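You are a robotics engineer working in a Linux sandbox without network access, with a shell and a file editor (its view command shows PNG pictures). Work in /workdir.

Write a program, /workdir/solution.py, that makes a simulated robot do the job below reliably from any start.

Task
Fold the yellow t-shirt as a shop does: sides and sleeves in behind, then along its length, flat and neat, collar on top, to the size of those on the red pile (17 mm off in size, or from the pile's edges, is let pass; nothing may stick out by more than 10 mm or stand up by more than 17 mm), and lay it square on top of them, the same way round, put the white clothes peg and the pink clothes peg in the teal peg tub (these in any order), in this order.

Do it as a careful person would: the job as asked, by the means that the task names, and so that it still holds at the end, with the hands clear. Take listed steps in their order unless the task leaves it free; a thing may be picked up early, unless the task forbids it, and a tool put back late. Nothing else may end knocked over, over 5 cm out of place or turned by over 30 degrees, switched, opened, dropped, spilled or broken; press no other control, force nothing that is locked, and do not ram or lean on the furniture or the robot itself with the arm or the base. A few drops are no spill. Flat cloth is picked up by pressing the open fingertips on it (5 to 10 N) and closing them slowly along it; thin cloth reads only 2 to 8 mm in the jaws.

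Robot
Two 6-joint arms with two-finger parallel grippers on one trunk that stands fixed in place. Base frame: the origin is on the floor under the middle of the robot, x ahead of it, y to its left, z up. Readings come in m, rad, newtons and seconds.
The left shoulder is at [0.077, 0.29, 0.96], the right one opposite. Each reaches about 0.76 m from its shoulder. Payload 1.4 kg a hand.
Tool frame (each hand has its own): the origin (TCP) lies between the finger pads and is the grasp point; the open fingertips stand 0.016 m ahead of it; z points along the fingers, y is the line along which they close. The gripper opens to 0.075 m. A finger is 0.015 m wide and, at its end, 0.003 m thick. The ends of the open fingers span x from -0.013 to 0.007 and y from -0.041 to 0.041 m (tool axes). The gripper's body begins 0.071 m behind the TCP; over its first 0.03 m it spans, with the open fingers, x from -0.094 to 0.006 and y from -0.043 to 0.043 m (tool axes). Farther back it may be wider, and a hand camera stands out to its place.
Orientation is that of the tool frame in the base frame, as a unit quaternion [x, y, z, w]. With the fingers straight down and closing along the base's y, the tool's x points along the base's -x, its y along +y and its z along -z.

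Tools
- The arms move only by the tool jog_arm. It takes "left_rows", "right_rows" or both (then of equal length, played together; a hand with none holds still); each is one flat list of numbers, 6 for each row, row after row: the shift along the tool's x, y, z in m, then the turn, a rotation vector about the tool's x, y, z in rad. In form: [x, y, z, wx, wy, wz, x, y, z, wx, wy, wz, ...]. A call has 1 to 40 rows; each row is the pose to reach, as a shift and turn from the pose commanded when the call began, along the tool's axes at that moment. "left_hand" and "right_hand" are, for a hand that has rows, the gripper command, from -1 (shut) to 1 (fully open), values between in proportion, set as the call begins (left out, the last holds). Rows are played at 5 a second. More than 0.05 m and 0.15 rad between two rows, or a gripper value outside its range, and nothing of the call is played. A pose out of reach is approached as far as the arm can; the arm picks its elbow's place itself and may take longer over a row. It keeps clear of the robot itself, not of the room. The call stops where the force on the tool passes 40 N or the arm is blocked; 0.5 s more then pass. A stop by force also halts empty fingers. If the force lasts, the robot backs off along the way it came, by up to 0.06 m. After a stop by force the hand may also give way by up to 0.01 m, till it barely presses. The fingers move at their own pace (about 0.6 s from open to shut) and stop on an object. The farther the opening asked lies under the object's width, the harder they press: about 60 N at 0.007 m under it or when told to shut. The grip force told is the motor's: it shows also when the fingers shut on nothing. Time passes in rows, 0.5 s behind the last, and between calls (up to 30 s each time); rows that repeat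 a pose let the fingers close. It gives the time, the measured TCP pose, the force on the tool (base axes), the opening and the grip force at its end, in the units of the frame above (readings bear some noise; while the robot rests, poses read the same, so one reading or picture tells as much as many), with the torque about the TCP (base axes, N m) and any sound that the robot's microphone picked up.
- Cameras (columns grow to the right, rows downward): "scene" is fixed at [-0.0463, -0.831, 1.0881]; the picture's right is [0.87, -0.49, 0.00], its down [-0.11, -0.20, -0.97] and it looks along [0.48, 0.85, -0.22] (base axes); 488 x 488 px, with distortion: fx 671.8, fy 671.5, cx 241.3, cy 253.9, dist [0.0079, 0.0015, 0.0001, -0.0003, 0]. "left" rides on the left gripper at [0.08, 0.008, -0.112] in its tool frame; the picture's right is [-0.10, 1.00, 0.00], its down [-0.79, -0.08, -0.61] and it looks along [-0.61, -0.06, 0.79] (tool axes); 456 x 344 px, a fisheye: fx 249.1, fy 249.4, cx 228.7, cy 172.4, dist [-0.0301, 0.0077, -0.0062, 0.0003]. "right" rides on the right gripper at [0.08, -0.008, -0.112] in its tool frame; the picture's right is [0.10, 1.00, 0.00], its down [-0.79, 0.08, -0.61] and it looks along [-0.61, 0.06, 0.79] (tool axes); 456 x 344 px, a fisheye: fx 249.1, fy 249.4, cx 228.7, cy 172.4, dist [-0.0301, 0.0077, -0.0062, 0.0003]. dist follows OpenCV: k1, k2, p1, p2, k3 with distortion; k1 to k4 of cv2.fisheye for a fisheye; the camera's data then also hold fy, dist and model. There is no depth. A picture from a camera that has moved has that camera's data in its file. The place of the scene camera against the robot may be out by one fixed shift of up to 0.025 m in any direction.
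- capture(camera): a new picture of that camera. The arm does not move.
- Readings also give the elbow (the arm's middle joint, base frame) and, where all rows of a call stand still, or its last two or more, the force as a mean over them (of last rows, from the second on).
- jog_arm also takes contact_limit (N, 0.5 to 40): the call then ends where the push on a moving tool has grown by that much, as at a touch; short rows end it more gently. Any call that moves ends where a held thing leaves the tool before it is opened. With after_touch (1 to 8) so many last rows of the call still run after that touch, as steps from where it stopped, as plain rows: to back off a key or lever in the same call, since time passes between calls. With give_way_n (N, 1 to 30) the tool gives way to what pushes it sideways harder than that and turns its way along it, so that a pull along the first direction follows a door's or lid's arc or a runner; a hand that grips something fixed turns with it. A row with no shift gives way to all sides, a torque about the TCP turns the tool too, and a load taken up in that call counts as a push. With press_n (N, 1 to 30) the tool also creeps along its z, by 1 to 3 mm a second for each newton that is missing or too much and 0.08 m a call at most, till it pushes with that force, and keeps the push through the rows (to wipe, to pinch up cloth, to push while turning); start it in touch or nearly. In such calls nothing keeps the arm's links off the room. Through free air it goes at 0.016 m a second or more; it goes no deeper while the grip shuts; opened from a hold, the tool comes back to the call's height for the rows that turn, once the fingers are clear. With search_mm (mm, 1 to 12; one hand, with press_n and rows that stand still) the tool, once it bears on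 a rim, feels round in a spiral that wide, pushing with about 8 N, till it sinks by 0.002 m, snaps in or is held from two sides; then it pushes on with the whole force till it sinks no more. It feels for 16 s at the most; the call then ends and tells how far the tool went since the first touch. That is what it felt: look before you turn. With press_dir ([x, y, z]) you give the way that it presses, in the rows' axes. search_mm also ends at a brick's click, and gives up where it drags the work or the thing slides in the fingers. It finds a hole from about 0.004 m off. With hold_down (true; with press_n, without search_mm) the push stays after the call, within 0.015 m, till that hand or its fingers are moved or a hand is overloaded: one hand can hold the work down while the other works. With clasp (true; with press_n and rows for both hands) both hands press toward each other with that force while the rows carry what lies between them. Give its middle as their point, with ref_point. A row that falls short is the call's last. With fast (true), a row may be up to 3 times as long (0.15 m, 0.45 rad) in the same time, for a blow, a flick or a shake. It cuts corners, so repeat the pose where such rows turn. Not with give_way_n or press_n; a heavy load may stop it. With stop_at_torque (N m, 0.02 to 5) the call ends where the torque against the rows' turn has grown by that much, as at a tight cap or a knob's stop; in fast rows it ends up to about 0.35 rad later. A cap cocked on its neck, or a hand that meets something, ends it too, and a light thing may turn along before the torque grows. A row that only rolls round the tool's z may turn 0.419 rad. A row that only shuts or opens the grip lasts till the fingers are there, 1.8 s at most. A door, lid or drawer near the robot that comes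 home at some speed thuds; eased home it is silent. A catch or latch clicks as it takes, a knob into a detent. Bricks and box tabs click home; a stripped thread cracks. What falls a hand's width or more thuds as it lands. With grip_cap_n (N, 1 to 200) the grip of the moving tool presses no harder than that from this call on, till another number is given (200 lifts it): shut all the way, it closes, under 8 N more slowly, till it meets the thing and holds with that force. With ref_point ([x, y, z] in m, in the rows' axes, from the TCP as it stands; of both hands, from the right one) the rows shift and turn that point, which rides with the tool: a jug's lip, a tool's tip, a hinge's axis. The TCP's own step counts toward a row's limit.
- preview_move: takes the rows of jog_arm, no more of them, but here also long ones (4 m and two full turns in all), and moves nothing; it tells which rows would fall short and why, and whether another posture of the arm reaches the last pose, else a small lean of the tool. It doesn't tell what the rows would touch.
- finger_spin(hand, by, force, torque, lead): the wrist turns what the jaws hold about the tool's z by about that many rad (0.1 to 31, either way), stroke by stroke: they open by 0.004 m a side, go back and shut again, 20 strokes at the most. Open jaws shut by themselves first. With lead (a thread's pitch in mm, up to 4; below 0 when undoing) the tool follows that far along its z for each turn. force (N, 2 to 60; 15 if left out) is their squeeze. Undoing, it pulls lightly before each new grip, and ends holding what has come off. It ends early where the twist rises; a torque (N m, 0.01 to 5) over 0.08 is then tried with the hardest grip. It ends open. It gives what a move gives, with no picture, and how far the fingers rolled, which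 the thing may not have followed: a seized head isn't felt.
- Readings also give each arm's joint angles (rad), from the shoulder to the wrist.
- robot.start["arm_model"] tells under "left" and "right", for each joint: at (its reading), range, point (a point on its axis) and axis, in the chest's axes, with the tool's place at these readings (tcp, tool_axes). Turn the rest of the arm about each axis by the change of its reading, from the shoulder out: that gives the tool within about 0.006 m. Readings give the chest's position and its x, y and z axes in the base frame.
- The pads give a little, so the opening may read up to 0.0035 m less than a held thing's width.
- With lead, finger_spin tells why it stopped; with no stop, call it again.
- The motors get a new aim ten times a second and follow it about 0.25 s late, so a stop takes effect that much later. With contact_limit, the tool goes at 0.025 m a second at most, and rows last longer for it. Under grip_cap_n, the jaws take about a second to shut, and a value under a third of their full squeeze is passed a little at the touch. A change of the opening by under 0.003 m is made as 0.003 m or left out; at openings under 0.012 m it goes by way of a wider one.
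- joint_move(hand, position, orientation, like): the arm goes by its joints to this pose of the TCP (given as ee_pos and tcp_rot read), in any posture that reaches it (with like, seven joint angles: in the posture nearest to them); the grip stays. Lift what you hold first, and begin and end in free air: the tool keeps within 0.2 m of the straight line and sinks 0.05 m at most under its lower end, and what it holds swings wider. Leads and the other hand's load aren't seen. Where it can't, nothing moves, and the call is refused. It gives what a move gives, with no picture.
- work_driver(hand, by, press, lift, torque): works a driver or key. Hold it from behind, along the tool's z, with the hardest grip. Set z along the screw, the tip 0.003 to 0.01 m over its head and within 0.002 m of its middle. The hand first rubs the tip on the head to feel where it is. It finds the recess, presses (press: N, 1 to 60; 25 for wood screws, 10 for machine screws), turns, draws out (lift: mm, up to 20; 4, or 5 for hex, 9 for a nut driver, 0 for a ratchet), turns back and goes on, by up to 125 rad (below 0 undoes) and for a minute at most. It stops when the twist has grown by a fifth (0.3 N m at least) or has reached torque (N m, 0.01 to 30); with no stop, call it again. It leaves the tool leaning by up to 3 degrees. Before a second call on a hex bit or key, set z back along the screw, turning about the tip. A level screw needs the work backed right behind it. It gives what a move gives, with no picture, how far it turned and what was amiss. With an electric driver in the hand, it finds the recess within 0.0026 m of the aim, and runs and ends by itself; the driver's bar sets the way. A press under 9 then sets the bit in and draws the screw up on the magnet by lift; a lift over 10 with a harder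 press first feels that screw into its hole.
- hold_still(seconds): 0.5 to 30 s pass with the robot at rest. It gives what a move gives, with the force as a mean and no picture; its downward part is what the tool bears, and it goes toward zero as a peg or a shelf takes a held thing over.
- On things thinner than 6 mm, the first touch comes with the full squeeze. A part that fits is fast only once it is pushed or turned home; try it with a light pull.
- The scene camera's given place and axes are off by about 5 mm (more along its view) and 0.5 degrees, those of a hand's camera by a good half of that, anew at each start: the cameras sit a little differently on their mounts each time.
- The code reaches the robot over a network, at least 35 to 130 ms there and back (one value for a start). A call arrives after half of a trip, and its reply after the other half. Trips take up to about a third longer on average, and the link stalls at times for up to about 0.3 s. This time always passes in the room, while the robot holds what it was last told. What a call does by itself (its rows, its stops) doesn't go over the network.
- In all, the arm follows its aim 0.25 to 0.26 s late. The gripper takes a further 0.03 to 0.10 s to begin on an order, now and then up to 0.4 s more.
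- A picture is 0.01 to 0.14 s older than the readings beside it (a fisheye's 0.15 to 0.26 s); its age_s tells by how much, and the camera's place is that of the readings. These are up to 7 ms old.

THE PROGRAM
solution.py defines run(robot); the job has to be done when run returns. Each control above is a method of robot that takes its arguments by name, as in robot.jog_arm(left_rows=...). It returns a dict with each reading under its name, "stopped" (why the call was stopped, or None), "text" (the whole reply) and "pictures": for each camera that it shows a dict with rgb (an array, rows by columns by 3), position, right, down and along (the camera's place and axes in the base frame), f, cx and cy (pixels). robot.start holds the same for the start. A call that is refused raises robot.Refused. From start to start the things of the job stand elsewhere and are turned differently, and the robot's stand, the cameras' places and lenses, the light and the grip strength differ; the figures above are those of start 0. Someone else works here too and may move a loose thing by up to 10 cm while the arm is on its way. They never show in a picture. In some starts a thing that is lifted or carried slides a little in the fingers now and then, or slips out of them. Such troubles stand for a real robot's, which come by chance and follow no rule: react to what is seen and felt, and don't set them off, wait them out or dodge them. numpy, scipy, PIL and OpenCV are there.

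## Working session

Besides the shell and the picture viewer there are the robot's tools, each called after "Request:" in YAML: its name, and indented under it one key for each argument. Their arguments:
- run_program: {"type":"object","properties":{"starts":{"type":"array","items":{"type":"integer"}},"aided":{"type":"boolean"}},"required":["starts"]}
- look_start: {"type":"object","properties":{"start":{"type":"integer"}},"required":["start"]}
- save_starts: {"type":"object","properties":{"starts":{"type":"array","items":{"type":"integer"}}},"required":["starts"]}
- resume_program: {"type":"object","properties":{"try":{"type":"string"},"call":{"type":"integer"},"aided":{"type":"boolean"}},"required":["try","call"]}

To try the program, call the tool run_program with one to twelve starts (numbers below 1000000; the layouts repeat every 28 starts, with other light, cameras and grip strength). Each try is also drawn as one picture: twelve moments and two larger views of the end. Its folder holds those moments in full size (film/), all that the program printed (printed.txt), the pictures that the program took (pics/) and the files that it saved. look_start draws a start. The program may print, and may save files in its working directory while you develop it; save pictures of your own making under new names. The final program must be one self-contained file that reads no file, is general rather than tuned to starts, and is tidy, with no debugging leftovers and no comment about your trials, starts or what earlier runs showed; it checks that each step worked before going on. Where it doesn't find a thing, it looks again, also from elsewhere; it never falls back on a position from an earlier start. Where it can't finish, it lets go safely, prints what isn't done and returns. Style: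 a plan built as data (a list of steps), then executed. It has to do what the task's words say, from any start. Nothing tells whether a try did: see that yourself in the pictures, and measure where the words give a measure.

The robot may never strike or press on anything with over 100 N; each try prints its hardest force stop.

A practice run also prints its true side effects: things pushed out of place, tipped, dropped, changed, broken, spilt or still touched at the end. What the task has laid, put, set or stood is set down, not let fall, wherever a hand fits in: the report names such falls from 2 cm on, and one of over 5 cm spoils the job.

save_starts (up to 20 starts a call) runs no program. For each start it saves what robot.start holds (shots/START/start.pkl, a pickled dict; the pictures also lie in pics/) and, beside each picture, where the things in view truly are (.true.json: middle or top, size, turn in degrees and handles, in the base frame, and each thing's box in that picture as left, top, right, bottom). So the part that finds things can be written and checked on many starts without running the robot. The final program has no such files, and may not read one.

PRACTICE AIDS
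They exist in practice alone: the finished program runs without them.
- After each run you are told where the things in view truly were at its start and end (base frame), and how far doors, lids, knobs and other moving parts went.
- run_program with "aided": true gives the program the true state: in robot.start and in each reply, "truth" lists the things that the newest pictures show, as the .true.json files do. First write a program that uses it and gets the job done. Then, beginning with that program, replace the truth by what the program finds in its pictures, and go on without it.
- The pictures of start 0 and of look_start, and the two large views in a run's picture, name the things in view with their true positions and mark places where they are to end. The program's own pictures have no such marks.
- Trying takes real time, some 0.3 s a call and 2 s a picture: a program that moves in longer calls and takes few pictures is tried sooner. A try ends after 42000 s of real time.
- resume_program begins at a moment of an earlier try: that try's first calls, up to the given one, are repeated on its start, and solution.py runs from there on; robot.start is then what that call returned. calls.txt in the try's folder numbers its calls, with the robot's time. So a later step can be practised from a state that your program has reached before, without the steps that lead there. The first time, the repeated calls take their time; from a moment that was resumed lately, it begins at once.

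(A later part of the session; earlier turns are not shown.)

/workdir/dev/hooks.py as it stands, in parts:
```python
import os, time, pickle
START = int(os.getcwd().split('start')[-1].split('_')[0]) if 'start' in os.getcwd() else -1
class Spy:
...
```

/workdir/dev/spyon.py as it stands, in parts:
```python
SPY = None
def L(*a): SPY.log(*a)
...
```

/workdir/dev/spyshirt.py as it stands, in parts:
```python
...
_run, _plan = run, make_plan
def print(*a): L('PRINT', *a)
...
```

Request:
run_program:
  starts: [0,29,3,32,8,40,19,48,21,52,25,54]
  aided: true

```text
start 0: the program crashed; ended at 0 s after 0 calls; force stops 0; side effects: none; picture: runs/029_start0/film.png
truly, at the start (base frame, m): yellow t-shirt middle [0.548, 0.274, 0.766], its own corners (two of the hem, then the upper outer ends) [[0.567, 0.274, 0.741], [0.516, 0.317, 0.741], [0.483, 0.344, 0.745], [0.635, 0.227, 0.741]], the middle of its top edge [0.51, 0.383, 0.741], 24% lying open; white clothes peg middle [0.462, 0.08, 0.748], turned -107.0 degrees; teal peg tub top [0.381, -0.232, 0.744], turned -80.0 degrees; pink clothes peg middle [0.395, -0.083, 0.748], turned -3.0 degrees; teal peg tub middle [0.381, -0.232, 0.76], turned -80.0 degrees; folded red t-shirt middle [0.592, -0.113, 0.771], turned -83.0 degrees; folded red t-shirt middle [0.592, -0.105, 0.75], turned -85.0 degrees
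truly, at the end (base frame, m): yellow t-shirt middle [0.548, 0.274, 0.766], its own corners (two of the hem, then the upper outer ends) [[0.567, 0.274, 0.741], [0.516, 0.317, 0.741], [0.483, 0.344, 0.745], [0.635, 0.227, 0.741]], the middle of its top edge [0.51, 0.383, 0.741], 24% lying open; white clothes peg middle [0.462, 0.08, 0.748], turned -107.0 degrees; teal peg tub top [0.381, -0.232, 0.744], turned -80.0 degrees; pink clothes peg middle [0.395, -0.083, 0.748], turned -3.0 degrees; teal peg tub middle [0.381, -0.232, 0.76], turned -80.0 degrees; folded red t-shirt middle [0.592, -0.113, 0.771], turned -83.0 degrees; folded red t-shirt middle [0.592, -0.105, 0.75], turned -85.0 degrees
Traceback (most recent call last):
  File "solution.py", line 1865, in run
    SPY = Spy(robot); _run(SPY)
                      ~~~~^^^^^
  File "solution.py", line 1771, in run
    left_undone = execute(make_plan(rig))
  File "solution.py", line 1759, in execute
    step.action(*step.arguments)
    ~~~~~~~~~~~^^^^^^^^^^^^^^^^^
  File "solution.py", line 1859, in act
    L('STEP', st.name); NOTE[0] = f.__name__.replace('fold_', ''); f(*a)
    ~^^^^^^^^^^^^^^^^^
  File "solution.py", line 1799, in L
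    def L(*a): SPY.log(*a)
               ~~~~~~~^^^^
  File "solution.py", line 1787, in log
    print('[%.0f|%.0f|c%d]' % (time.time() - s.t0, s.last['time_s'], s.calls), *[np.round(x, 4 if isinstance(x, float) else 3).tolist() if isinstance(x, (np.ndarray, float)) else x for x in a], file=s.f, flush=True)
    ~~~~~^^^^^^^^^^^^^^^^^^^^^^^^^^^^^^^^^^^^^^^^^^^^^^^^^^^^^^^^^^^^^^^^^^^^^^^^^^^^^^^^^^^^^^^^^^^^^^^^^^^^^^^^^^^^^^^^^^^^^^^^^^^^^^^^^^^^^^^^^^^^^^^^^^^^^^^^^^^^^^^^^^^^^^^^^^^^^^^^^^^^^^^^^^^^^^^^^^^^^^^^^^^^^^
TypeError: print() got an unexpected keyword argument 'file'

start 29: the program crashed; ended at 0 s after 0 calls; force stops 0; side effects: none; picture: runs/029_start29/film.png
truly, at the start (base frame, m): yellow t-shirt middle [0.54, 0.334, 0.766], its own corners (two of the hem, then the upper outer ends) [[0.558, 0.327, 0.741], [0.524, 0.385, 0.741], [0.503, 0.421, 0.745], [0.606, 0.26, 0.741]], the middle of its top edge [0.541, 0.449, 0.741], 24% lying open; white clothes peg middle [0.339, 0.044, 0.748], turned 112.0 degrees; teal peg tub top [0.342, -0.218, 0.744], turned -83.0 degrees; pink clothes peg middle [0.394, -0.064, 0.748], turned 43.0 degrees; teal peg tub middle [0.342, -0.218, 0.76], turned -83.0 degrees
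truly, at the end (base frame, m): yellow t-shirt middle [0.54, 0.334, 0.766], its own corners (two of the hem, then the upper outer ends) [[0.558, 0.327, 0.741], [0.524, 0.385, 0.741], [0.503, 0.421, 0.745], [0.606, 0.26, 0.741]], the middle of its top edge [0.541, 0.449, 0.741], 24% lying open; white clothes peg middle [0.339, 0.044, 0.748], turned 112.0 degrees; teal peg tub top [0.342, -0.218, 0.744], turned -83.0 degrees; pink clothes peg middle [0.394, -0.064, 0.748], turned 43.0 degrees; teal peg tub middle [0.342, -0.218, 0.76], turned -83.0 degrees
Traceback (most recent call last):
  File "solution.py", line 1865, in run
    SPY = Spy(robot); _run(SPY)
                      ~~~~^^^^^
  File "solution.py", line 1771, in run
    left_undone = execute(make_plan(rig))
  File "solution.py", line 1759, in execute
    step.action(*step.arguments)
    ~~~~~~~~~~~^^^^^^^^^^^^^^^^^
  File "solution.py", line 1859, in act
    L('STEP', st.name); NOTE[0] = f.__name__.replace('fold_', ''); f(*a)
    ~^^^^^^^^^^^^^^^^^
  File "solution.py", line 1799, in L
    def L(*a): SPY.log(*a)
               ~~~~~~~^^^^
  File "solution.py", line 1787, in log
    print('[%.0f|%.0f|c%d]' % (time.time() - s.t0, s.last['time_s'], s.calls), *[np.round(x, 4 if isinstance(x, float) else 3).tolist() if isinstance(x, (np.ndarray, float)) else x for x in a], file=s.f, flush=True)
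    ~~~~~^^^^^^^^^^^^^^^^^^^^^^^^^^^^^^^^^^^^^^^^^^^^^^^^^^^^^^^^^^^^^^^^^^^^^^^^^^^^^^^^^^^^^^^^^^^^^^^^^^^^^^^^^^^^^^^^^^^^^^^^^^^^^^^^^^^^^^^^^^^^^^^^^^^^^^^^^^^^^^^^^^^^^^^^^^^^^^^^^^^^^^^^^^^^^^^^^^^^^^^^^^^^^^
TypeError: print() got an unexpected keyword argument 'file'

start 3: the program crashed; ended at 0 s after 0 calls; force stops 0; side effects: none; picture: runs/029_start3/film.png
truly, at the start (base frame, m): yellow t-shirt middle [0.596, 0.038, 0.766], its own corners (two of the hem, then the upper outer ends) [[0.612, 0.028, 0.741], [0.588, 0.091, 0.741], [0.572, 0.13, 0.745], [0.649, -0.045, 0.741]], the middle of its top edge [0.614, 0.151, 0.741], 24% lying open; white clothes peg middle [0.333, -0.132, 0.748], turned 33.0 degrees; teal peg tub top [0.374, -0.352, 0.744], turned -104.0 degrees; pink clothes peg middle [0.379, -0.244, 0.748], turned 145.0 degrees; teal peg tub middle [0.374, -0.352, 0.76], turned -104.0 degrees; folded red t-shirt middle [0.599, -0.29, 0.771], turned -81.0 degrees; folded red t-shirt middle [0.598, -0.281, 0.75], turned -84.0 degrees
truly, at the end (base frame, m): yellow t-shirt middle [0.596, 0.038, 0.766], its own corners (two of the hem, then the upper outer ends) [[0.612, 0.028, 0.741], [0.588, 0.091, 0.741], [0.572, 0.13, 0.745], [0.649, -0.045, 0.741]], the middle of its top edge [0.614, 0.151, 0.741], 24% lying open; white clothes peg middle [0.333, -0.132, 0.748], turned 33.0 degrees; teal peg tub top [0.374, -0.352, 0.744], turned -104.0 degrees; pink clothes peg middle [0.379, -0.244, 0.748], turned 145.0 degrees; teal peg tub middle [0.374, -0.352, 0.76], turned -104.0 degrees; folded red t-shirt middle [0.599, -0.29, 0.771], turned -81.0 degrees; folded red t-shirt middle [0.598, -0.281,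 0.75], turned -84.0 degrees
Traceback (most recent call last):
  File "solution.py", line 1865, in run
    SPY = Spy(robot); _run(SPY)
                      ~~~~^^^^^
  File "solution.py", line 1771, in run
    left_undone = execute(make_plan(rig))
  File "solution.py", line 1759, in execute
    step.action(*step.arguments)
    ~~~~~~~~~~~^^^^^^^^^^^^^^^^^
  File "solution.py", line 1859, in act
    L('STEP', st.name); NOTE[0] = f.__name__.replace('fold_', ''); f(*a)
    ~^^^^^^^^^^^^^^^^^
  File "solution.py", line 1799, in L
    def L(*a): SPY.log(*a)
               ~~~~~~~^^^^
  File "solution.py", line 1787, in log
    print('[%.0f|%.0f|c%d]' % (time.time() - s.t0, s.last['time_s'], s.calls), *[np.round(x, 4 if isinstance(x, float) else 3).tolist() if isinstance(x, (np.ndarray, float)) else x for x in a], file=s.f, flush=True)
    ~~~~~^^^^^^^^^^^^^^^^^^^^^^^^^^^^^^^^^^^^^^^^^^^^^^^^^^^^^^^^^^^^^^^^^^^^^^^^^^^^^^^^^^^^^^^^^^^^^^^^^^^^^^^^^^^^^^^^^^^^^^^^^^^^^^^^^^^^^^^^^^^^^^^^^^^^^^^^^^^^^^^^^^^^^^^^^^^^^^^^^^^^^^^^^^^^^^^^^^^^^^^^^^^^^^
TypeError: print() got an unexpected keyword argument 'file'

start 32: the program crashed; ended at 0 s after 0 calls; force stops 0; side effects: none; picture: runs/029_start32/film.png
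truly, at the start (base frame, m): yellow t-shirt middle [0.471, 0.214, 0.766], its own corners (two of the hem, then the upper outer ends) [[0.49, 0.211, 0.741], [0.446, 0.262, 0.741], [0.418, 0.293, 0.745], [0.549, 0.154, 0.741]], the middle of its top edge [0.45, 0.328, 0.741], 24% lying open; white clothes peg middle [0.412, 0.062, 0.748], turned -171.0 degrees; teal peg tub top [0.358, -0.208, 0.744], turned -90.0 degrees; pink clothes peg middle [0.349, -0.091, 0.748], turned -65.0 degrees; teal peg tub middle [0.358, -0.208, 0.76], turned -90.0 degrees; folded red t-shirt middle [0.608, -0.126, 0.771], turned -90.0 degrees; folded red t-shirt middle [0.606, -0.123, 0.75], turned -93.0 degrees
truly, at the end (base frame, m): yellow t-shirt middle [0.471, 0.214, 0.766], its own corners (two of the hem, then the upper outer ends) [[0.49, 0.211, 0.741], [0.446, 0.262, 0.741], [0.418, 0.293, 0.745], [0.549, 0.154, 0.741]], the middle of its top edge [0.45, 0.328, 0.741], 24% lying open; white clothes peg middle [0.412, 0.062, 0.748], turned -171.0 degrees; teal peg tub top [0.358, -0.208, 0.744], turned -90.0 degrees; pink clothes peg middle [0.349, -0.091, 0.748], turned -65.0 degrees; teal peg tub middle [0.358, -0.208, 0.76], turned -90.0 degrees; folded red t-shirt middle [0.608, -0.126, 0.771], turned -90.0 degrees; folded red t-shirt middle [0.606, -0.123, 0.75], turned -93.0 degrees
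Traceback (most recent call last):
  File "solution.py", line 1865, in run
    SPY = Spy(robot); _run(SPY)
                      ~~~~^^^^^
  File "solution.py", line 1771, in run
    left_undone = execute(make_plan(rig))
  File "solution.py", line 1759, in execute
    step.action(*step.arguments)
    ~~~~~~~~~~~^^^^^^^^^^^^^^^^^
  File "solution.py", line 1859, in act
    L('STEP', st.name); NOTE[0] = f.__name__.replace('fold_', ''); f(*a)
    ~^^^^^^^^^^^^^^^^^
  File "solution.py", line 1799, in L
    def L(*a): SPY.log(*a)
               ~~~~~~~^^^^
  File "solution.py", line 1787, in log
    print('[%.0f|%.0f|c%d]' % (time.time() - s.t0, s.last['time_s'], s.calls), *[np.round(x, 4 if isinstance(x, float) else 3).tolist() if isinstance(x, (np.ndarray, float)) else x for x in a], file=s.f, flush=True)
    ~~~~~^^^^^^^^^^^^^^^^^^^^^^^^^^^^^^^^^^^^^^^^^^^^^^^^^^^^^^^^^^^^^^^^^^^^^^^^^^^^^^^^^^^^^^^^^^^^^^^^^^^^^^^^^^^^^^^^^^^^^^^^^^^^^^^^^^^^^^^^^^^^^^^^^^^^^^^^^^^^^^^^^^^^^^^^^^^^^^^^^^^^^^^^^^^^^^^^^^^^^^^^^^^^^^
TypeError: print() got an unexpected keyword argument 'file'

start 8: the program crashed; ended at 0 s after 0 calls; force stops 0; side effects: none; picture: runs/029_start8/film.png
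truly, at the start (base frame, m): yellow t-shirt middle [0.507, 0.295, 0.766], its own corners (two of the hem, then the upper outer ends) [[0.521, 0.283, 0.741], [0.511, 0.349, 0.741], [0.504, 0.39, 0.745], [0.541, 0.203, 0.741]], the middle of its top edge [0.549, 0.402, 0.741], 24% lying open; white clothes peg middle [0.318, 0.006, 0.748], turned -90.0 degrees; teal peg tub top [0.337, -0.217, 0.744], turned -102.0 degrees; pink clothes peg middle [0.44, 0.005, 0.748], turned -2.0 degrees; teal peg tub middle [0.337, -0.217, 0.76], turned -102.0 degrees; folded red t-shirt middle [0.567, -0.151, 0.771], turned -90.0 degrees; folded red t-shirt middle [0.565, -0.149, 0.75], turned -93.0 degrees
truly, at the end (base frame, m): yellow t-shirt middle [0.507, 0.295, 0.766], its own corners (two of the hem, then the upper outer ends) [[0.521, 0.283, 0.741], [0.511, 0.349, 0.741], [0.504, 0.39, 0.745], [0.541, 0.203, 0.741]], the middle of its top edge [0.549, 0.402, 0.741], 24% lying open; white clothes peg middle [0.318, 0.006, 0.748], turned -90.0 degrees; teal peg tub top [0.337, -0.217, 0.744], turned -102.0 degrees; pink clothes peg middle [0.44, 0.005, 0.748], turned -2.0 degrees; teal peg tub middle [0.337, -0.217, 0.76], turned -102.0 degrees; folded red t-shirt middle [0.567, -0.151, 0.771], turned -90.0 degrees; folded red t-shirt middle [0.565, -0.149, 0.75], turned -93.0 degrees
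Traceback (most recent call last):
  File "solution.py", line 1865, in run
    SPY = Spy(robot); _run(SPY)
                      ~~~~^^^^^
  File "solution.py", line 1771, in run
    left_undone = execute(make_plan(rig))
  File "solution.py", line 1759, in execute
    step.action(*step.arguments)
    ~~~~~~~~~~~^^^^^^^^^^^^^^^^^
  File "solution.py", line 1859, in act
    L('STEP', st.name); NOTE[0] = f.__name__.replace('fold_', ''); f(*a)
    ~^^^^^^^^^^^^^^^^^
  File "solution.py", line 1799, in L
    def L(*a): SPY.log(*a)
               ~~~~~~~^^^^
  File "solution.py", line 1787, in log
    print('[%.0f|%.0f|c%d]' % (time.time() - s.t0, s.last['time_s'], s.calls), *[np.round(x, 4 if isinstance(x, float) else 3).tolist() if isinstance(x, (np.ndarray, float)) else x for x in a], file=s.f, flush=True)
    ~~~~~^^^^^^^^^^^^^^^^^^^^^^^^^^^^^^^^^^^^^^^^^^^^^^^^^^^^^^^^^^^^^^^^^^^^^^^^^^^^^^^^^^^^^^^^^^^^^^^^^^^^^^^^^^^^^^^^^^^^^^^^^^^^^^^^^^^^^^^^^^^^^^^^^^^^^^^^^^^^^^^^^^^^^^^^^^^^^^^^^^^^^^^^^^^^^^^^^^^^^^^^^^^^^^
TypeError: print() got an unexpected keyword argument 'file'

start 40: the program crashed; ended at 0 s after 0 calls; force stops 0; side effects: none; picture: runs/029_start40/film.png
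truly, at the start (base frame, m): yellow t-shirt middle [0.492, 0.261, 0.766], its own corners (two of the hem, then the upper outer ends) [[0.511, 0.261, 0.741], [0.46, 0.304, 0.741], [0.427, 0.33, 0.745], [0.579, 0.214, 0.741]], the middle of its top edge [0.453, 0.369, 0.741], 24% lying open; white clothes peg middle [0.396, 0.067, 0.748], turned 21.0 degrees; teal peg tub top [0.37, -0.201, 0.744], turned -126.0 degrees; pink clothes peg middle [0.365, -0.018, 0.748], turned -23.0 degrees; teal peg tub middle [0.37, -0.201, 0.76], turned -126.0 degrees; folded red t-shirt middle [0.626, -0.048, 0.771], turned -96.0 degrees; folded red t-shirt middle [0.624, -0.05, 0.75], turned -99.0 degrees
truly, at the end (base frame, m): yellow t-shirt middle [0.492, 0.261, 0.766], its own corners (two of the hem, then the upper outer ends) [[0.511, 0.261, 0.741], [0.46, 0.304, 0.741], [0.427, 0.33, 0.745], [0.579, 0.214, 0.741]], the middle of its top edge [0.453, 0.369, 0.741], 24% lying open; white clothes peg middle [0.396, 0.067, 0.748], turned 21.0 degrees; teal peg tub top [0.37, -0.201, 0.744], turned -126.0 degrees; pink clothes peg middle [0.365, -0.018, 0.748], turned -23.0 degrees; teal peg tub middle [0.37, -0.201, 0.76], turned -126.0 degrees; folded red t-shirt middle [0.626, -0.048, 0.771], turned -96.0 degrees; folded red t-shirt middle [0.624, -0.05, 0.75], turned -99.0 degrees
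Traceback (most recent call last):
  File "solution.py", line 1865, in run
    SPY = Spy(robot); _run(SPY)
                      ~~~~^^^^^
  File "solution.py", line 1771, in run
    left_undone = execute(make_plan(rig))
  File "solution.py", line 1759, in execute
    step.action(*step.arguments)
    ~~~~~~~~~~~^^^^^^^^^^^^^^^^^
  File "solution.py", line 1859, in act
    L('STEP', st.name); NOTE[0] = f.__name__.replace('fold_', ''); f(*a)
    ~^^^^^^^^^^^^^^^^^
  File "solution.py", line 1799, in L
    def L(*a): SPY.log(*a)
               ~~~~~~~^^^^
  File "solution.py", line 1787, in log
    print('[%.0f|%.0f|c%d]' % (time.time() - s.t0, s.last['time_s'], s.calls), *[np.round(x, 4 if isinstance(x, float) else 3).tolist() if isinstance(x, (np.ndarray, float)) else x for x in a], file=s.f, flush=True)
    ~~~~~^^^^^^^^^^^^^^^^^^^^^^^^^^^^^^^^^^^^^^^^^^^^^^^^^^^^^^^^^^^^^^^^^^^^^^^^^^^^^^^^^^^^^^^^^^^^^^^^^^^^^^^^^^^^^^^^^^^^^^^^^^^^^^^^^^^^^^^^^^^^^^^^^^^^^^^^^^^^^^^^^^^^^^^^^^^^^^^^^^^^^^^^^^^^^^^^^^^^^^^^^^^^^^
TypeError: print() got an unexpected keyword argument 'file'

start 19: the program crashed; ended at 0 s after 0 calls; force stops 0; side effects: none; picture: runs/029_start19/film.png
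truly, at the start (base frame, m): yellow t-shirt middle [0.507, 0.124, 0.766], its own corners (two of the hem, then the upper outer ends) [[0.524, 0.114, 0.741], [0.5, 0.177, 0.741], [0.484, 0.216, 0.745], [0.56, 0.04, 0.741]], the middle of its top edge [0.526, 0.237, 0.741], 24% lying open; white clothes peg middle [0.449, -0.034, 0.748], turned -68.0 degrees; teal peg tub top [0.391, -0.316, 0.744], turned -99.0 degrees; pink clothes peg middle [0.413, -0.115, 0.748], turned -11.0 degrees; teal peg tub middle [0.391, -0.316, 0.76], turned -99.0 degrees
truly, at the end (base frame, m): yellow t-shirt middle [0.507, 0.124, 0.766], its own corners (two of the hem, then the upper outer ends) [[0.524, 0.114, 0.741], [0.5, 0.177, 0.741], [0.484, 0.216, 0.745], [0.56, 0.04, 0.741]], the middle of its top edge [0.526, 0.237, 0.741], 24% lying open; white clothes peg middle [0.449, -0.034, 0.748], turned -68.0 degrees; teal peg tub top [0.391, -0.316, 0.744], turned -99.0 degrees; pink clothes peg middle [0.413, -0.115, 0.748], turned -11.0 degrees; teal peg tub middle [0.391, -0.316, 0.76], turned -99.0 degrees
Traceback (most recent call last):
  File "solution.py", line 1865, in run
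    SPY = Spy(robot); _run(SPY)
                      ~~~~^^^^^
  File "solution.py", line 1771, in run
    left_undone = execute(make_plan(rig))
  File "solution.py", line 1759, in execute
    step.action(*step.arguments)
    ~~~~~~~~~~~^^^^^^^^^^^^^^^^^
  File "solution.py", line 1859, in act
    L('STEP', st.name); NOTE[0] = f.__name__.replace('fold_', ''); f(*a)
    ~^^^^^^^^^^^^^^^^^
  File "solution.py", line 1799, in L
    def L(*a): SPY.log(*a)
               ~~~~~~~^^^^
  File "solution.py", line 1787, in log
    print('[%.0f|%.0f|c%d]' % (time.time() - s.t0, s.last['time_s'], s.calls), *[np.round(x, 4 if isinstance(x, float) else 3).tolist() if isinstance(x, (np.ndarray, float)) else x for x in a], file=s.f, flush=True)
    ~~~~~^^^^^^^^^^^^^^^^^^^^^^^^^^^^^^^^^^^^^^^^^^^^^^^^^^^^^^^^^^^^^^^^^^^^^^^^^^^^^^^^^^^^^^^^^^^^^^^^^^^^^^^^^^^^^^^^^^^^^^^^^^^^^^^^^^^^^^^^^^^^^^^^^^^^^^^^^^^^^^^^^^^^^^^^^^^^^^^^^^^^^^^^^^^^^^^^^^^^^^^^^^^^^^
TypeError: print() got an unexpected keyword argument 'file'

start 48: the program crashed; ended at 0 s after 0 calls; force stops 0; side effects: none; picture: runs/029_start48/film.png
truly, at the start (base frame, m): yellow t-shirt middle [0.534, 0.133, 0.766], its own corners (two of the hem, then the upper outer ends) [[0.553, 0.13, 0.741], [0.506, 0.179, 0.741], [0.477, 0.209, 0.745], [0.615, 0.076, 0.741]], the middle of its top edge [0.507, 0.245, 0.741], 24% lying open; white clothes peg middle [0.283, -0.176, 0.748], turned 86.0 degrees; teal peg tub top [0.327, -0.292, 0.744], turned 103.0 degrees; pink clothes peg middle [0.372, -0.088, 0.748], turned -104.0 degrees; teal peg tub middle [0.327, -0.292, 0.76], turned 103.0 degrees; folded red t-shirt middle [0.58, -0.114, 0.771], turned -61.0 degrees; folded red t-shirt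 middle [0.576, -0.116, 0.75], turned -64.0 degrees
truly, at the end (base frame, m): yellow t-shirt middle [0.534, 0.133, 0.766], its own corners (two of the hem, then the upper outer ends) [[0.553, 0.13, 0.741], [0.506, 0.179, 0.741], [0.477, 0.209, 0.745], [0.615, 0.076, 0.741]], the middle of its top edge [0.507, 0.245, 0.741], 24% lying open; white clothes peg middle [0.283, -0.176, 0.748], turned 86.0 degrees; teal peg tub top [0.327, -0.292, 0.744], turned 103.0 degrees; pink clothes peg middle [0.372, -0.088, 0.748], turned -104.0 degrees; teal peg tub middle [0.327, -0.292, 0.76], turned 103.0 degrees; folded red t-shirt middle [0.58, -0.114, 0.771], turned -61.0 degrees; folded red t-shirt middle [0.576, -0.116, 0.75], turned -64.0 degrees
Traceback (most recent call last):
  File "solution.py", line 1865, in run
    SPY = Spy(robot); _run(SPY)
                      ~~~~^^^^^
  File "solution.py", line 1771, in run
    left_undone = execute(make_plan(rig))
  File "solution.py", line 1759, in execute
    step.action(*step.arguments)
    ~~~~~~~~~~~^^^^^^^^^^^^^^^^^
  File "solution.py", line 1859, in act
    L('STEP', st.name); NOTE[0] = f.__name__.replace('fold_', ''); f(*a)
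    ~^^^^^^^^^^^^^^^^^
  File "solution.py", line 1799, in L
    def L(*a): SPY.log(*a)
               ~~~~~~~^^^^
  File "solution.py", line 1787, in log
    print('[%.0f|%.0f|c%d]' % (time.time() - s.t0, s.last['time_s'], s.calls), *[np.round(x, 4 if isinstance(x, float) else 3).tolist() if isinstance(x, (np.ndarray, float)) else x for x in a], file=s.f, flush=True)
    ~~~~~^^^^^^^^^^^^^^^^^^^^^^^^^^^^^^^^^^^^^^^^^^^^^^^^^^^^^^^^^^^^^^^^^^^^^^^^^^^^^^^^^^^^^^^^^^^^^^^^^^^^^^^^^^^^^^^^^^^^^^^^^^^^^^^^^^^^^^^^^^^^^^^^^^^^^^^^^^^^^^^^^^^^^^^^^^^^^^^^^^^^^^^^^^^^^^^^^^^^^^^^^^^^^^
TypeError: print() got an unexpected keyword argument 'file'

start 21: the program crashed; ended at 0 s after 0 calls; force stops 0; side effects: none; picture: runs/029_start21/film.png
truly, at the start (base frame, m): yellow t-shirt middle [0.456, 0.114, 0.766], its own corners (two of the hem, then the upper outer ends) [[0.471, 0.102, 0.741], [0.458, 0.168, 0.741], [0.45, 0.209, 0.745], [0.494, 0.023, 0.741]], the middle of its top edge [0.495, 0.223, 0.741], 24% lying open; white clothes peg middle [0.365, -0.126, 0.748], turned -116.0 degrees; teal peg tub top [0.35, -0.314, 0.744], turned -94.0 degrees; pink clothes peg middle [0.339, -0.209, 0.748], turned 16.0 degrees; teal peg tub middle [0.35, -0.314, 0.76], turned -94.0 degrees; folded red t-shirt middle [0.566, -0.133, 0.771], turned -61.0 degrees; folded red t-shirt middle [0.563, -0.135, 0.75], turned -63.0 degrees
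truly, at the end (base frame, m): yellow t-shirt middle [0.456, 0.114, 0.766], its own corners (two of the hem, then the upper outer ends) [[0.471, 0.102, 0.741], [0.458, 0.168, 0.741], [0.45, 0.209, 0.745], [0.494, 0.023, 0.741]], the middle of its top edge [0.495, 0.223, 0.741], 24% lying open; white clothes peg middle [0.365, -0.126, 0.748], turned -116.0 degrees; teal peg tub top [0.35, -0.314, 0.744], turned -94.0 degrees; pink clothes peg middle [0.339, -0.209, 0.748], turned 16.0 degrees; teal peg tub middle [0.35, -0.314, 0.76], turned -94.0 degrees; folded red t-shirt middle [0.566, -0.133, 0.771], turned -61.0 degrees; folded red t-shirt middle [0.563, -0.135, 0.75], turned -63.0 degrees
Traceback (most recent call last):
  File "solution.py", line 1865, in run
    SPY = Spy(robot); _run(SPY)
                      ~~~~^^^^^
  File "solution.py", line 1771, in run
    left_undone = execute(make_plan(rig))
  File "solution.py", line 1759, in execute
    step.action(*step.arguments)
    ~~~~~~~~~~~^^^^^^^^^^^^^^^^^
  File "solution.py", line 1859, in act
    L('STEP', st.name); NOTE[0] = f.__name__.replace('fold_', ''); f(*a)
    ~^^^^^^^^^^^^^^^^^
  File "solution.py", line 1799, in L
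    def L(*a): SPY.log(*a)
               ~~~~~~~^^^^
  File "solution.py", line 1787, in log
    print('[%.0f|%.0f|c%d]' % (time.time() - s.t0, s.last['time_s'], s.calls), *[np.round(x, 4 if isinstance(x, float) else 3).tolist() if isinstance(x, (np.ndarray, float)) else x for x in a], file=s.f, flush=True)
    ~~~~~^^^^^^^^^^^^^^^^^^^^^^^^^^^^^^^^^^^^^^^^^^^^^^^^^^^^^^^^^^^^^^^^^^^^^^^^^^^^^^^^^^^^^^^^^^^^^^^^^^^^^^^^^^^^^^^^^^^^^^^^^^^^^^^^^^^^^^^^^^^^^^^^^^^^^^^^^^^^^^^^^^^^^^^^^^^^^^^^^^^^^^^^^^^^^^^^^^^^^^^^^^^^^^
TypeError: print() got an unexpected keyword argument 'file'

start 52: the program crashed; ended at 0 s after 0 calls; force stops 0; side effects: none; picture: runs/029_start52/film.png
truly, at the start (base frame, m): yellow t-shirt middle [0.603, 0.07, 0.766], its own corners (two of the hem, then the upper outer ends) [[0.622, 0.071, 0.741], [0.568, 0.11, 0.741], [0.533, 0.134, 0.745], [0.693, 0.029, 0.741]], the middle of its top edge [0.556, 0.175, 0.741], 24% lying open; white clothes peg middle [0.494, -0.101, 0.748], turned -68.0 degrees; teal peg tub top [0.454, -0.288, 0.744], turned -66.0 degrees; pink clothes peg middle [0.418, -0.145, 0.748], turned 150.0 degrees; teal peg tub middle [0.454, -0.288, 0.76], turned -66.0 degrees; folded red t-shirt middle [0.678, -0.182, 0.771], turned -100.0 degrees; folded red t-shirt middle [0.676, -0.183, 0.75], turned -103.0 degrees
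truly, at the end (base frame, m): yellow t-shirt middle [0.603, 0.07, 0.766], its own corners (two of the hem, then the upper outer ends) [[0.622, 0.071, 0.741], [0.568, 0.11, 0.741], [0.533, 0.134, 0.745], [0.693, 0.029, 0.741]], the middle of its top edge [0.556, 0.175, 0.741], 24% lying open; white clothes peg middle [0.494, -0.101, 0.748], turned -68.0 degrees; teal peg tub top [0.454, -0.288, 0.744], turned -66.0 degrees; pink clothes peg middle [0.418, -0.145, 0.748], turned 150.0 degrees; teal peg tub middle [0.454, -0.288, 0.76], turned -66.0 degrees; folded red t-shirt middle [0.678, -0.182, 0.771], turned -100.0 degrees; folded red t-shirt middle [0.676, -0.183, 0.75], turned -103.0 degrees
Traceback (most recent call last):
  File "solution.py", line 1865, in run
    SPY = Spy(robot); _run(SPY)
                      ~~~~^^^^^
  File "solution.py", line 1771, in run
    left_undone = execute(make_plan(rig))
  File "solution.py", line 1759, in execute
    step.action(*step.arguments)
    ~~~~~~~~~~~^^^^^^^^^^^^^^^^^
  File "solution.py", line 1859, in act
    L('STEP', st.name); NOTE[0] = f.__name__.replace('fold_', ''); f(*a)
    ~^^^^^^^^^^^^^^^^^
  File "solution.py", line 1799, in L
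    def L(*a): SPY.log(*a)
               ~~~~~~~^^^^
  File "solution.py", line 1787, in log
    print('[%.0f|%.0f|c%d]' % (time.time() - s.t0, s.last['time_s'], s.calls), *[np.round(x, 4 if isinstance(x, float) else 3).tolist() if isinstance(x, (np.ndarray, float)) else x for x in a], file=s.f, flush=True)
    ~~~~~^^^^^^^^^^^^^^^^^^^^^^^^^^^^^^^^^^^^^^^^^^^^^^^^^^^^^^^^^^^^^^^^^^^^^^^^^^^^^^^^^^^^^^^^^^^^^^^^^^^^^^^^^^^^^^^^^^^^^^^^^^^^^^^^^^^^^^^^^^^^^^^^^^^^^^^^^^^^^^^^^^^^^^^^^^^^^^^^^^^^^^^^^^^^^^^^^^^^^^^^^^^^^^
TypeError: print() got an unexpected keyword argument 'file'

start 25: the program crashed; ended at 0 s after 0 calls; force stops 0; side effects: none; picture: runs/029_start25/film.png
truly, at the start (base frame, m): yellow t-shirt middle [0.54, 0.303, 0.766], its own corners (two of the hem, then the upper outer ends) [[0.555, 0.291, 0.741], [0.54, 0.356, 0.741], [0.529, 0.397, 0.745], [0.582, 0.213, 0.741]], the middle of its top edge [0.573, 0.413, 0.741], 24% lying open; white clothes peg middle [0.323, 0.061, 0.748], turned 61.0 degrees; teal peg tub top [0.387, -0.203, 0.744], turned -97.0 degrees; pink clothes peg middle [0.355, -0.1, 0.748], turned 172.0 degrees; teal peg tub middle [0.387, -0.203, 0.76], turned -97.0 degrees; folded red t-shirt middle [0.592, -0.079, 0.771], turned -84.0 degrees; folded red t-shirt middle [0.593, -0.072, 0.75], turned -87.0 degrees
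truly, at the end (base frame, m): yellow t-shirt middle [0.54, 0.303, 0.766], its own corners (two of the hem, then the upper outer ends) [[0.555, 0.291, 0.741], [0.54, 0.356, 0.741], [0.529, 0.397, 0.745], [0.582, 0.213, 0.741]], the middle of its top edge [0.573, 0.413, 0.741], 24% lying open; white clothes peg middle [0.323, 0.061, 0.748], turned 61.0 degrees; teal peg tub top [0.387, -0.203, 0.744], turned -97.0 degrees; pink clothes peg middle [0.355, -0.1, 0.748], turned 172.0 degrees; teal peg tub middle [0.387, -0.203, 0.76], turned -97.0 degrees; folded red t-shirt middle [0.592, -0.079, 0.771], turned -84.0 degrees; folded red t-shirt middle [0.593, -0.072, 0.75], turned -87.0 degrees
Traceback (most recent call last):
  File "solution.py", line 1865, in run
    SPY = Spy(robot); _run(SPY)
                      ~~~~^^^^^
  File "solution.py", line 1771, in run
    left_undone = execute(make_plan(rig))
  File "solution.py", line 1759, in execute
    step.action(*step.arguments)
    ~~~~~~~~~~~^^^^^^^^^^^^^^^^^
  File "solution.py", line 1859, in act
    L('STEP', st.name); NOTE[0] = f.__name__.replace('fold_', ''); f(*a)
    ~^^^^^^^^^^^^^^^^^
  File "solution.py", line 1799, in L
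    def L(*a): SPY.log(*a)
               ~~~~~~~^^^^
  File "solution.py", line 1787, in log
    print('[%.0f|%.0f|c%d]' % (time.time() - s.t0, s.last['time_s'], s.calls), *[np.round(x, 4 if isinstance(x, float) else 3).tolist() if isinstance(x, (np.ndarray, float)) else x for x in a], file=s.f, flush=True)
    ~~~~~^^^^^^^^^^^^^^^^^^^^^^^^^^^^^^^^^^^^^^^^^^^^^^^^^^^^^^^^^^^^^^^^^^^^^^^^^^^^^^^^^^^^^^^^^^^^^^^^^^^^^^^^^^^^^^^^^^^^^^^^^^^^^^^^^^^^^^^^^^^^^^^^^^^^^^^^^^^^^^^^^^^^^^^^^^^^^^^^^^^^^^^^^^^^^^^^^^^^^^^^^^^^^^
TypeError: print() got an unexpected keyword argument 'file'

start 54: the program crashed; ended at 0 s after 0 calls; force stops 0; side effects: none; picture: runs/029_start54/film.png
truly, at the start (base frame, m): yellow t-shirt middle [0.621, 0.062, 0.766], its own corners (two of the hem, then the upper outer ends) [[0.64, 0.064, 0.741], [0.585, 0.101, 0.741], [0.55, 0.125, 0.745], [0.712, 0.024, 0.741]], the middle of its top edge [0.572, 0.166, 0.741], 24% lying open; white clothes peg middle [0.368, -0.093, 0.748], turned 87.0 degrees; teal peg tub top [0.43, -0.31, 0.744], turned -90.0 degrees; pink clothes peg middle [0.438, -0.194, 0.748], turned -164.0 degrees; teal peg tub middle [0.43, -0.31, 0.76], turned -90.0 degrees; folded red t-shirt middle [0.644, -0.289, 0.771], turned -78.0 degrees; folded red t-shirt middle [0.644, -0.28, 0.75], turned -81.0 degrees
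truly, at the end (base frame, m): yellow t-shirt middle [0.621, 0.062, 0.766], its own corners (two of the hem, then the upper outer ends) [[0.64, 0.064, 0.741], [0.585, 0.101, 0.741], [0.55, 0.125, 0.745], [0.712, 0.024, 0.741]], the middle of its top edge [0.572, 0.166, 0.741], 24% lying open; white clothes peg middle [0.368, -0.093, 0.748], turned 87.0 degrees; teal peg tub top [0.43, -0.31, 0.744], turned -90.0 degrees; pink clothes peg middle [0.438, -0.194, 0.748], turned -164.0 degrees; teal peg tub middle [0.43, -0.31, 0.76], turned -90.0 degrees; folded red t-shirt middle [0.644, -0.289, 0.771], turned -78.0 degrees; folded red t-shirt middle [0.644, -0.28, 0.75], turned -81.0 degrees
Traceback (most recent call last):
  File "solution.py", line 1865, in run
    SPY = Spy(robot); _run(SPY)
                      ~~~~^^^^^
  File "solution.py", line 1771, in run
    left_undone = execute(make_plan(rig))
  File "solution.py", line 1759, in execute
    step.action(*step.arguments)
    ~~~~~~~~~~~^^^^^^^^^^^^^^^^^
  File "solution.py", line 1859, in act
    L('STEP', st.name); NOTE[0] = f.__name__.replace('fold_', ''); f(*a)
    ~^^^^^^^^^^^^^^^^^
  File "solution.py", line 1799, in L
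    def L(*a): SPY.log(*a)
               ~~~~~~~^^^^
  File "solution.py", line 1787, in log
    print('[%.0f|%.0f|c%d]' % (time.time() - s.t0, s.last['time_s'], s.calls), *[np.round(x, 4 if isinstance(x, float) else 3).tolist() if isinstance(x, (np.ndarray, float)) else x for x in a], file=s.f, flush=True)
    ~~~~~^^^^^^^^^^^^^^^^^^^^^^^^^^^^^^^^^^^^^^^^^^^^^^^^^^^^^^^^^^^^^^^^^^^^^^^^^^^^^^^^^^^^^^^^^^^^^^^^^^^^^^^^^^^^^^^^^^^^^^^^^^^^^^^^^^^^^^^^^^^^^^^^^^^^^^^^^^^^^^^^^^^^^^^^^^^^^^^^^^^^^^^^^^^^^^^^^^^^^^^^^^^^^^
TypeError: print() got an unexpected keyword argument 'file'
```

```bash
cd /workdir && python3 - <<'E'
p='/workdir/dev/hooks.py'; s=open(p).read()
s=s.replace("import os, time, pickle","import os, time, pickle, builtins, traceback").replace("        print('[","        builtins.print('[")
open(p,'w').write(s)
p='/workdir/dev/spyshirt.py'; s=open(p).read()
s=s.replace("    SPY = Spy(robot); _run(SPY)\n","    SPY = Spy(robot)\n    try: _run(SPY)\n    except Exception: L('CRASH', traceback.format_exc()[-900:]); builtins.print('CRASH')\n")
open(p,'w').write(s)
E
cat > dev/build.sh <<'E'
#!/bin/bash
# usage: build.sh extra files ; smoke-tests up to the first robot call
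cd /workdir; cat src/[a-y]_*.py dev/hooks.py "$@" > solution.py; mkdir -p /tmp/sm_start0; cd /tmp/sm_start0
python3 - <<'P'
import runpy,pickle
class R:
    start=pickle.load(open('/workdir/shots/0/start.pkl','rb')); Refused=KeyError
    def __getattr__(s,n): print('smoke ok',n); raise SystemExit
runpy.run_path('/workdir/solution.py')['run'](R())
print(open('log.txt').read()[-900:])
P
E
bash dev/build.sh dev/spyon.py dev/spyshirt.py; rm -rf runs/029*
```

```text
smoke ok joint_move
```

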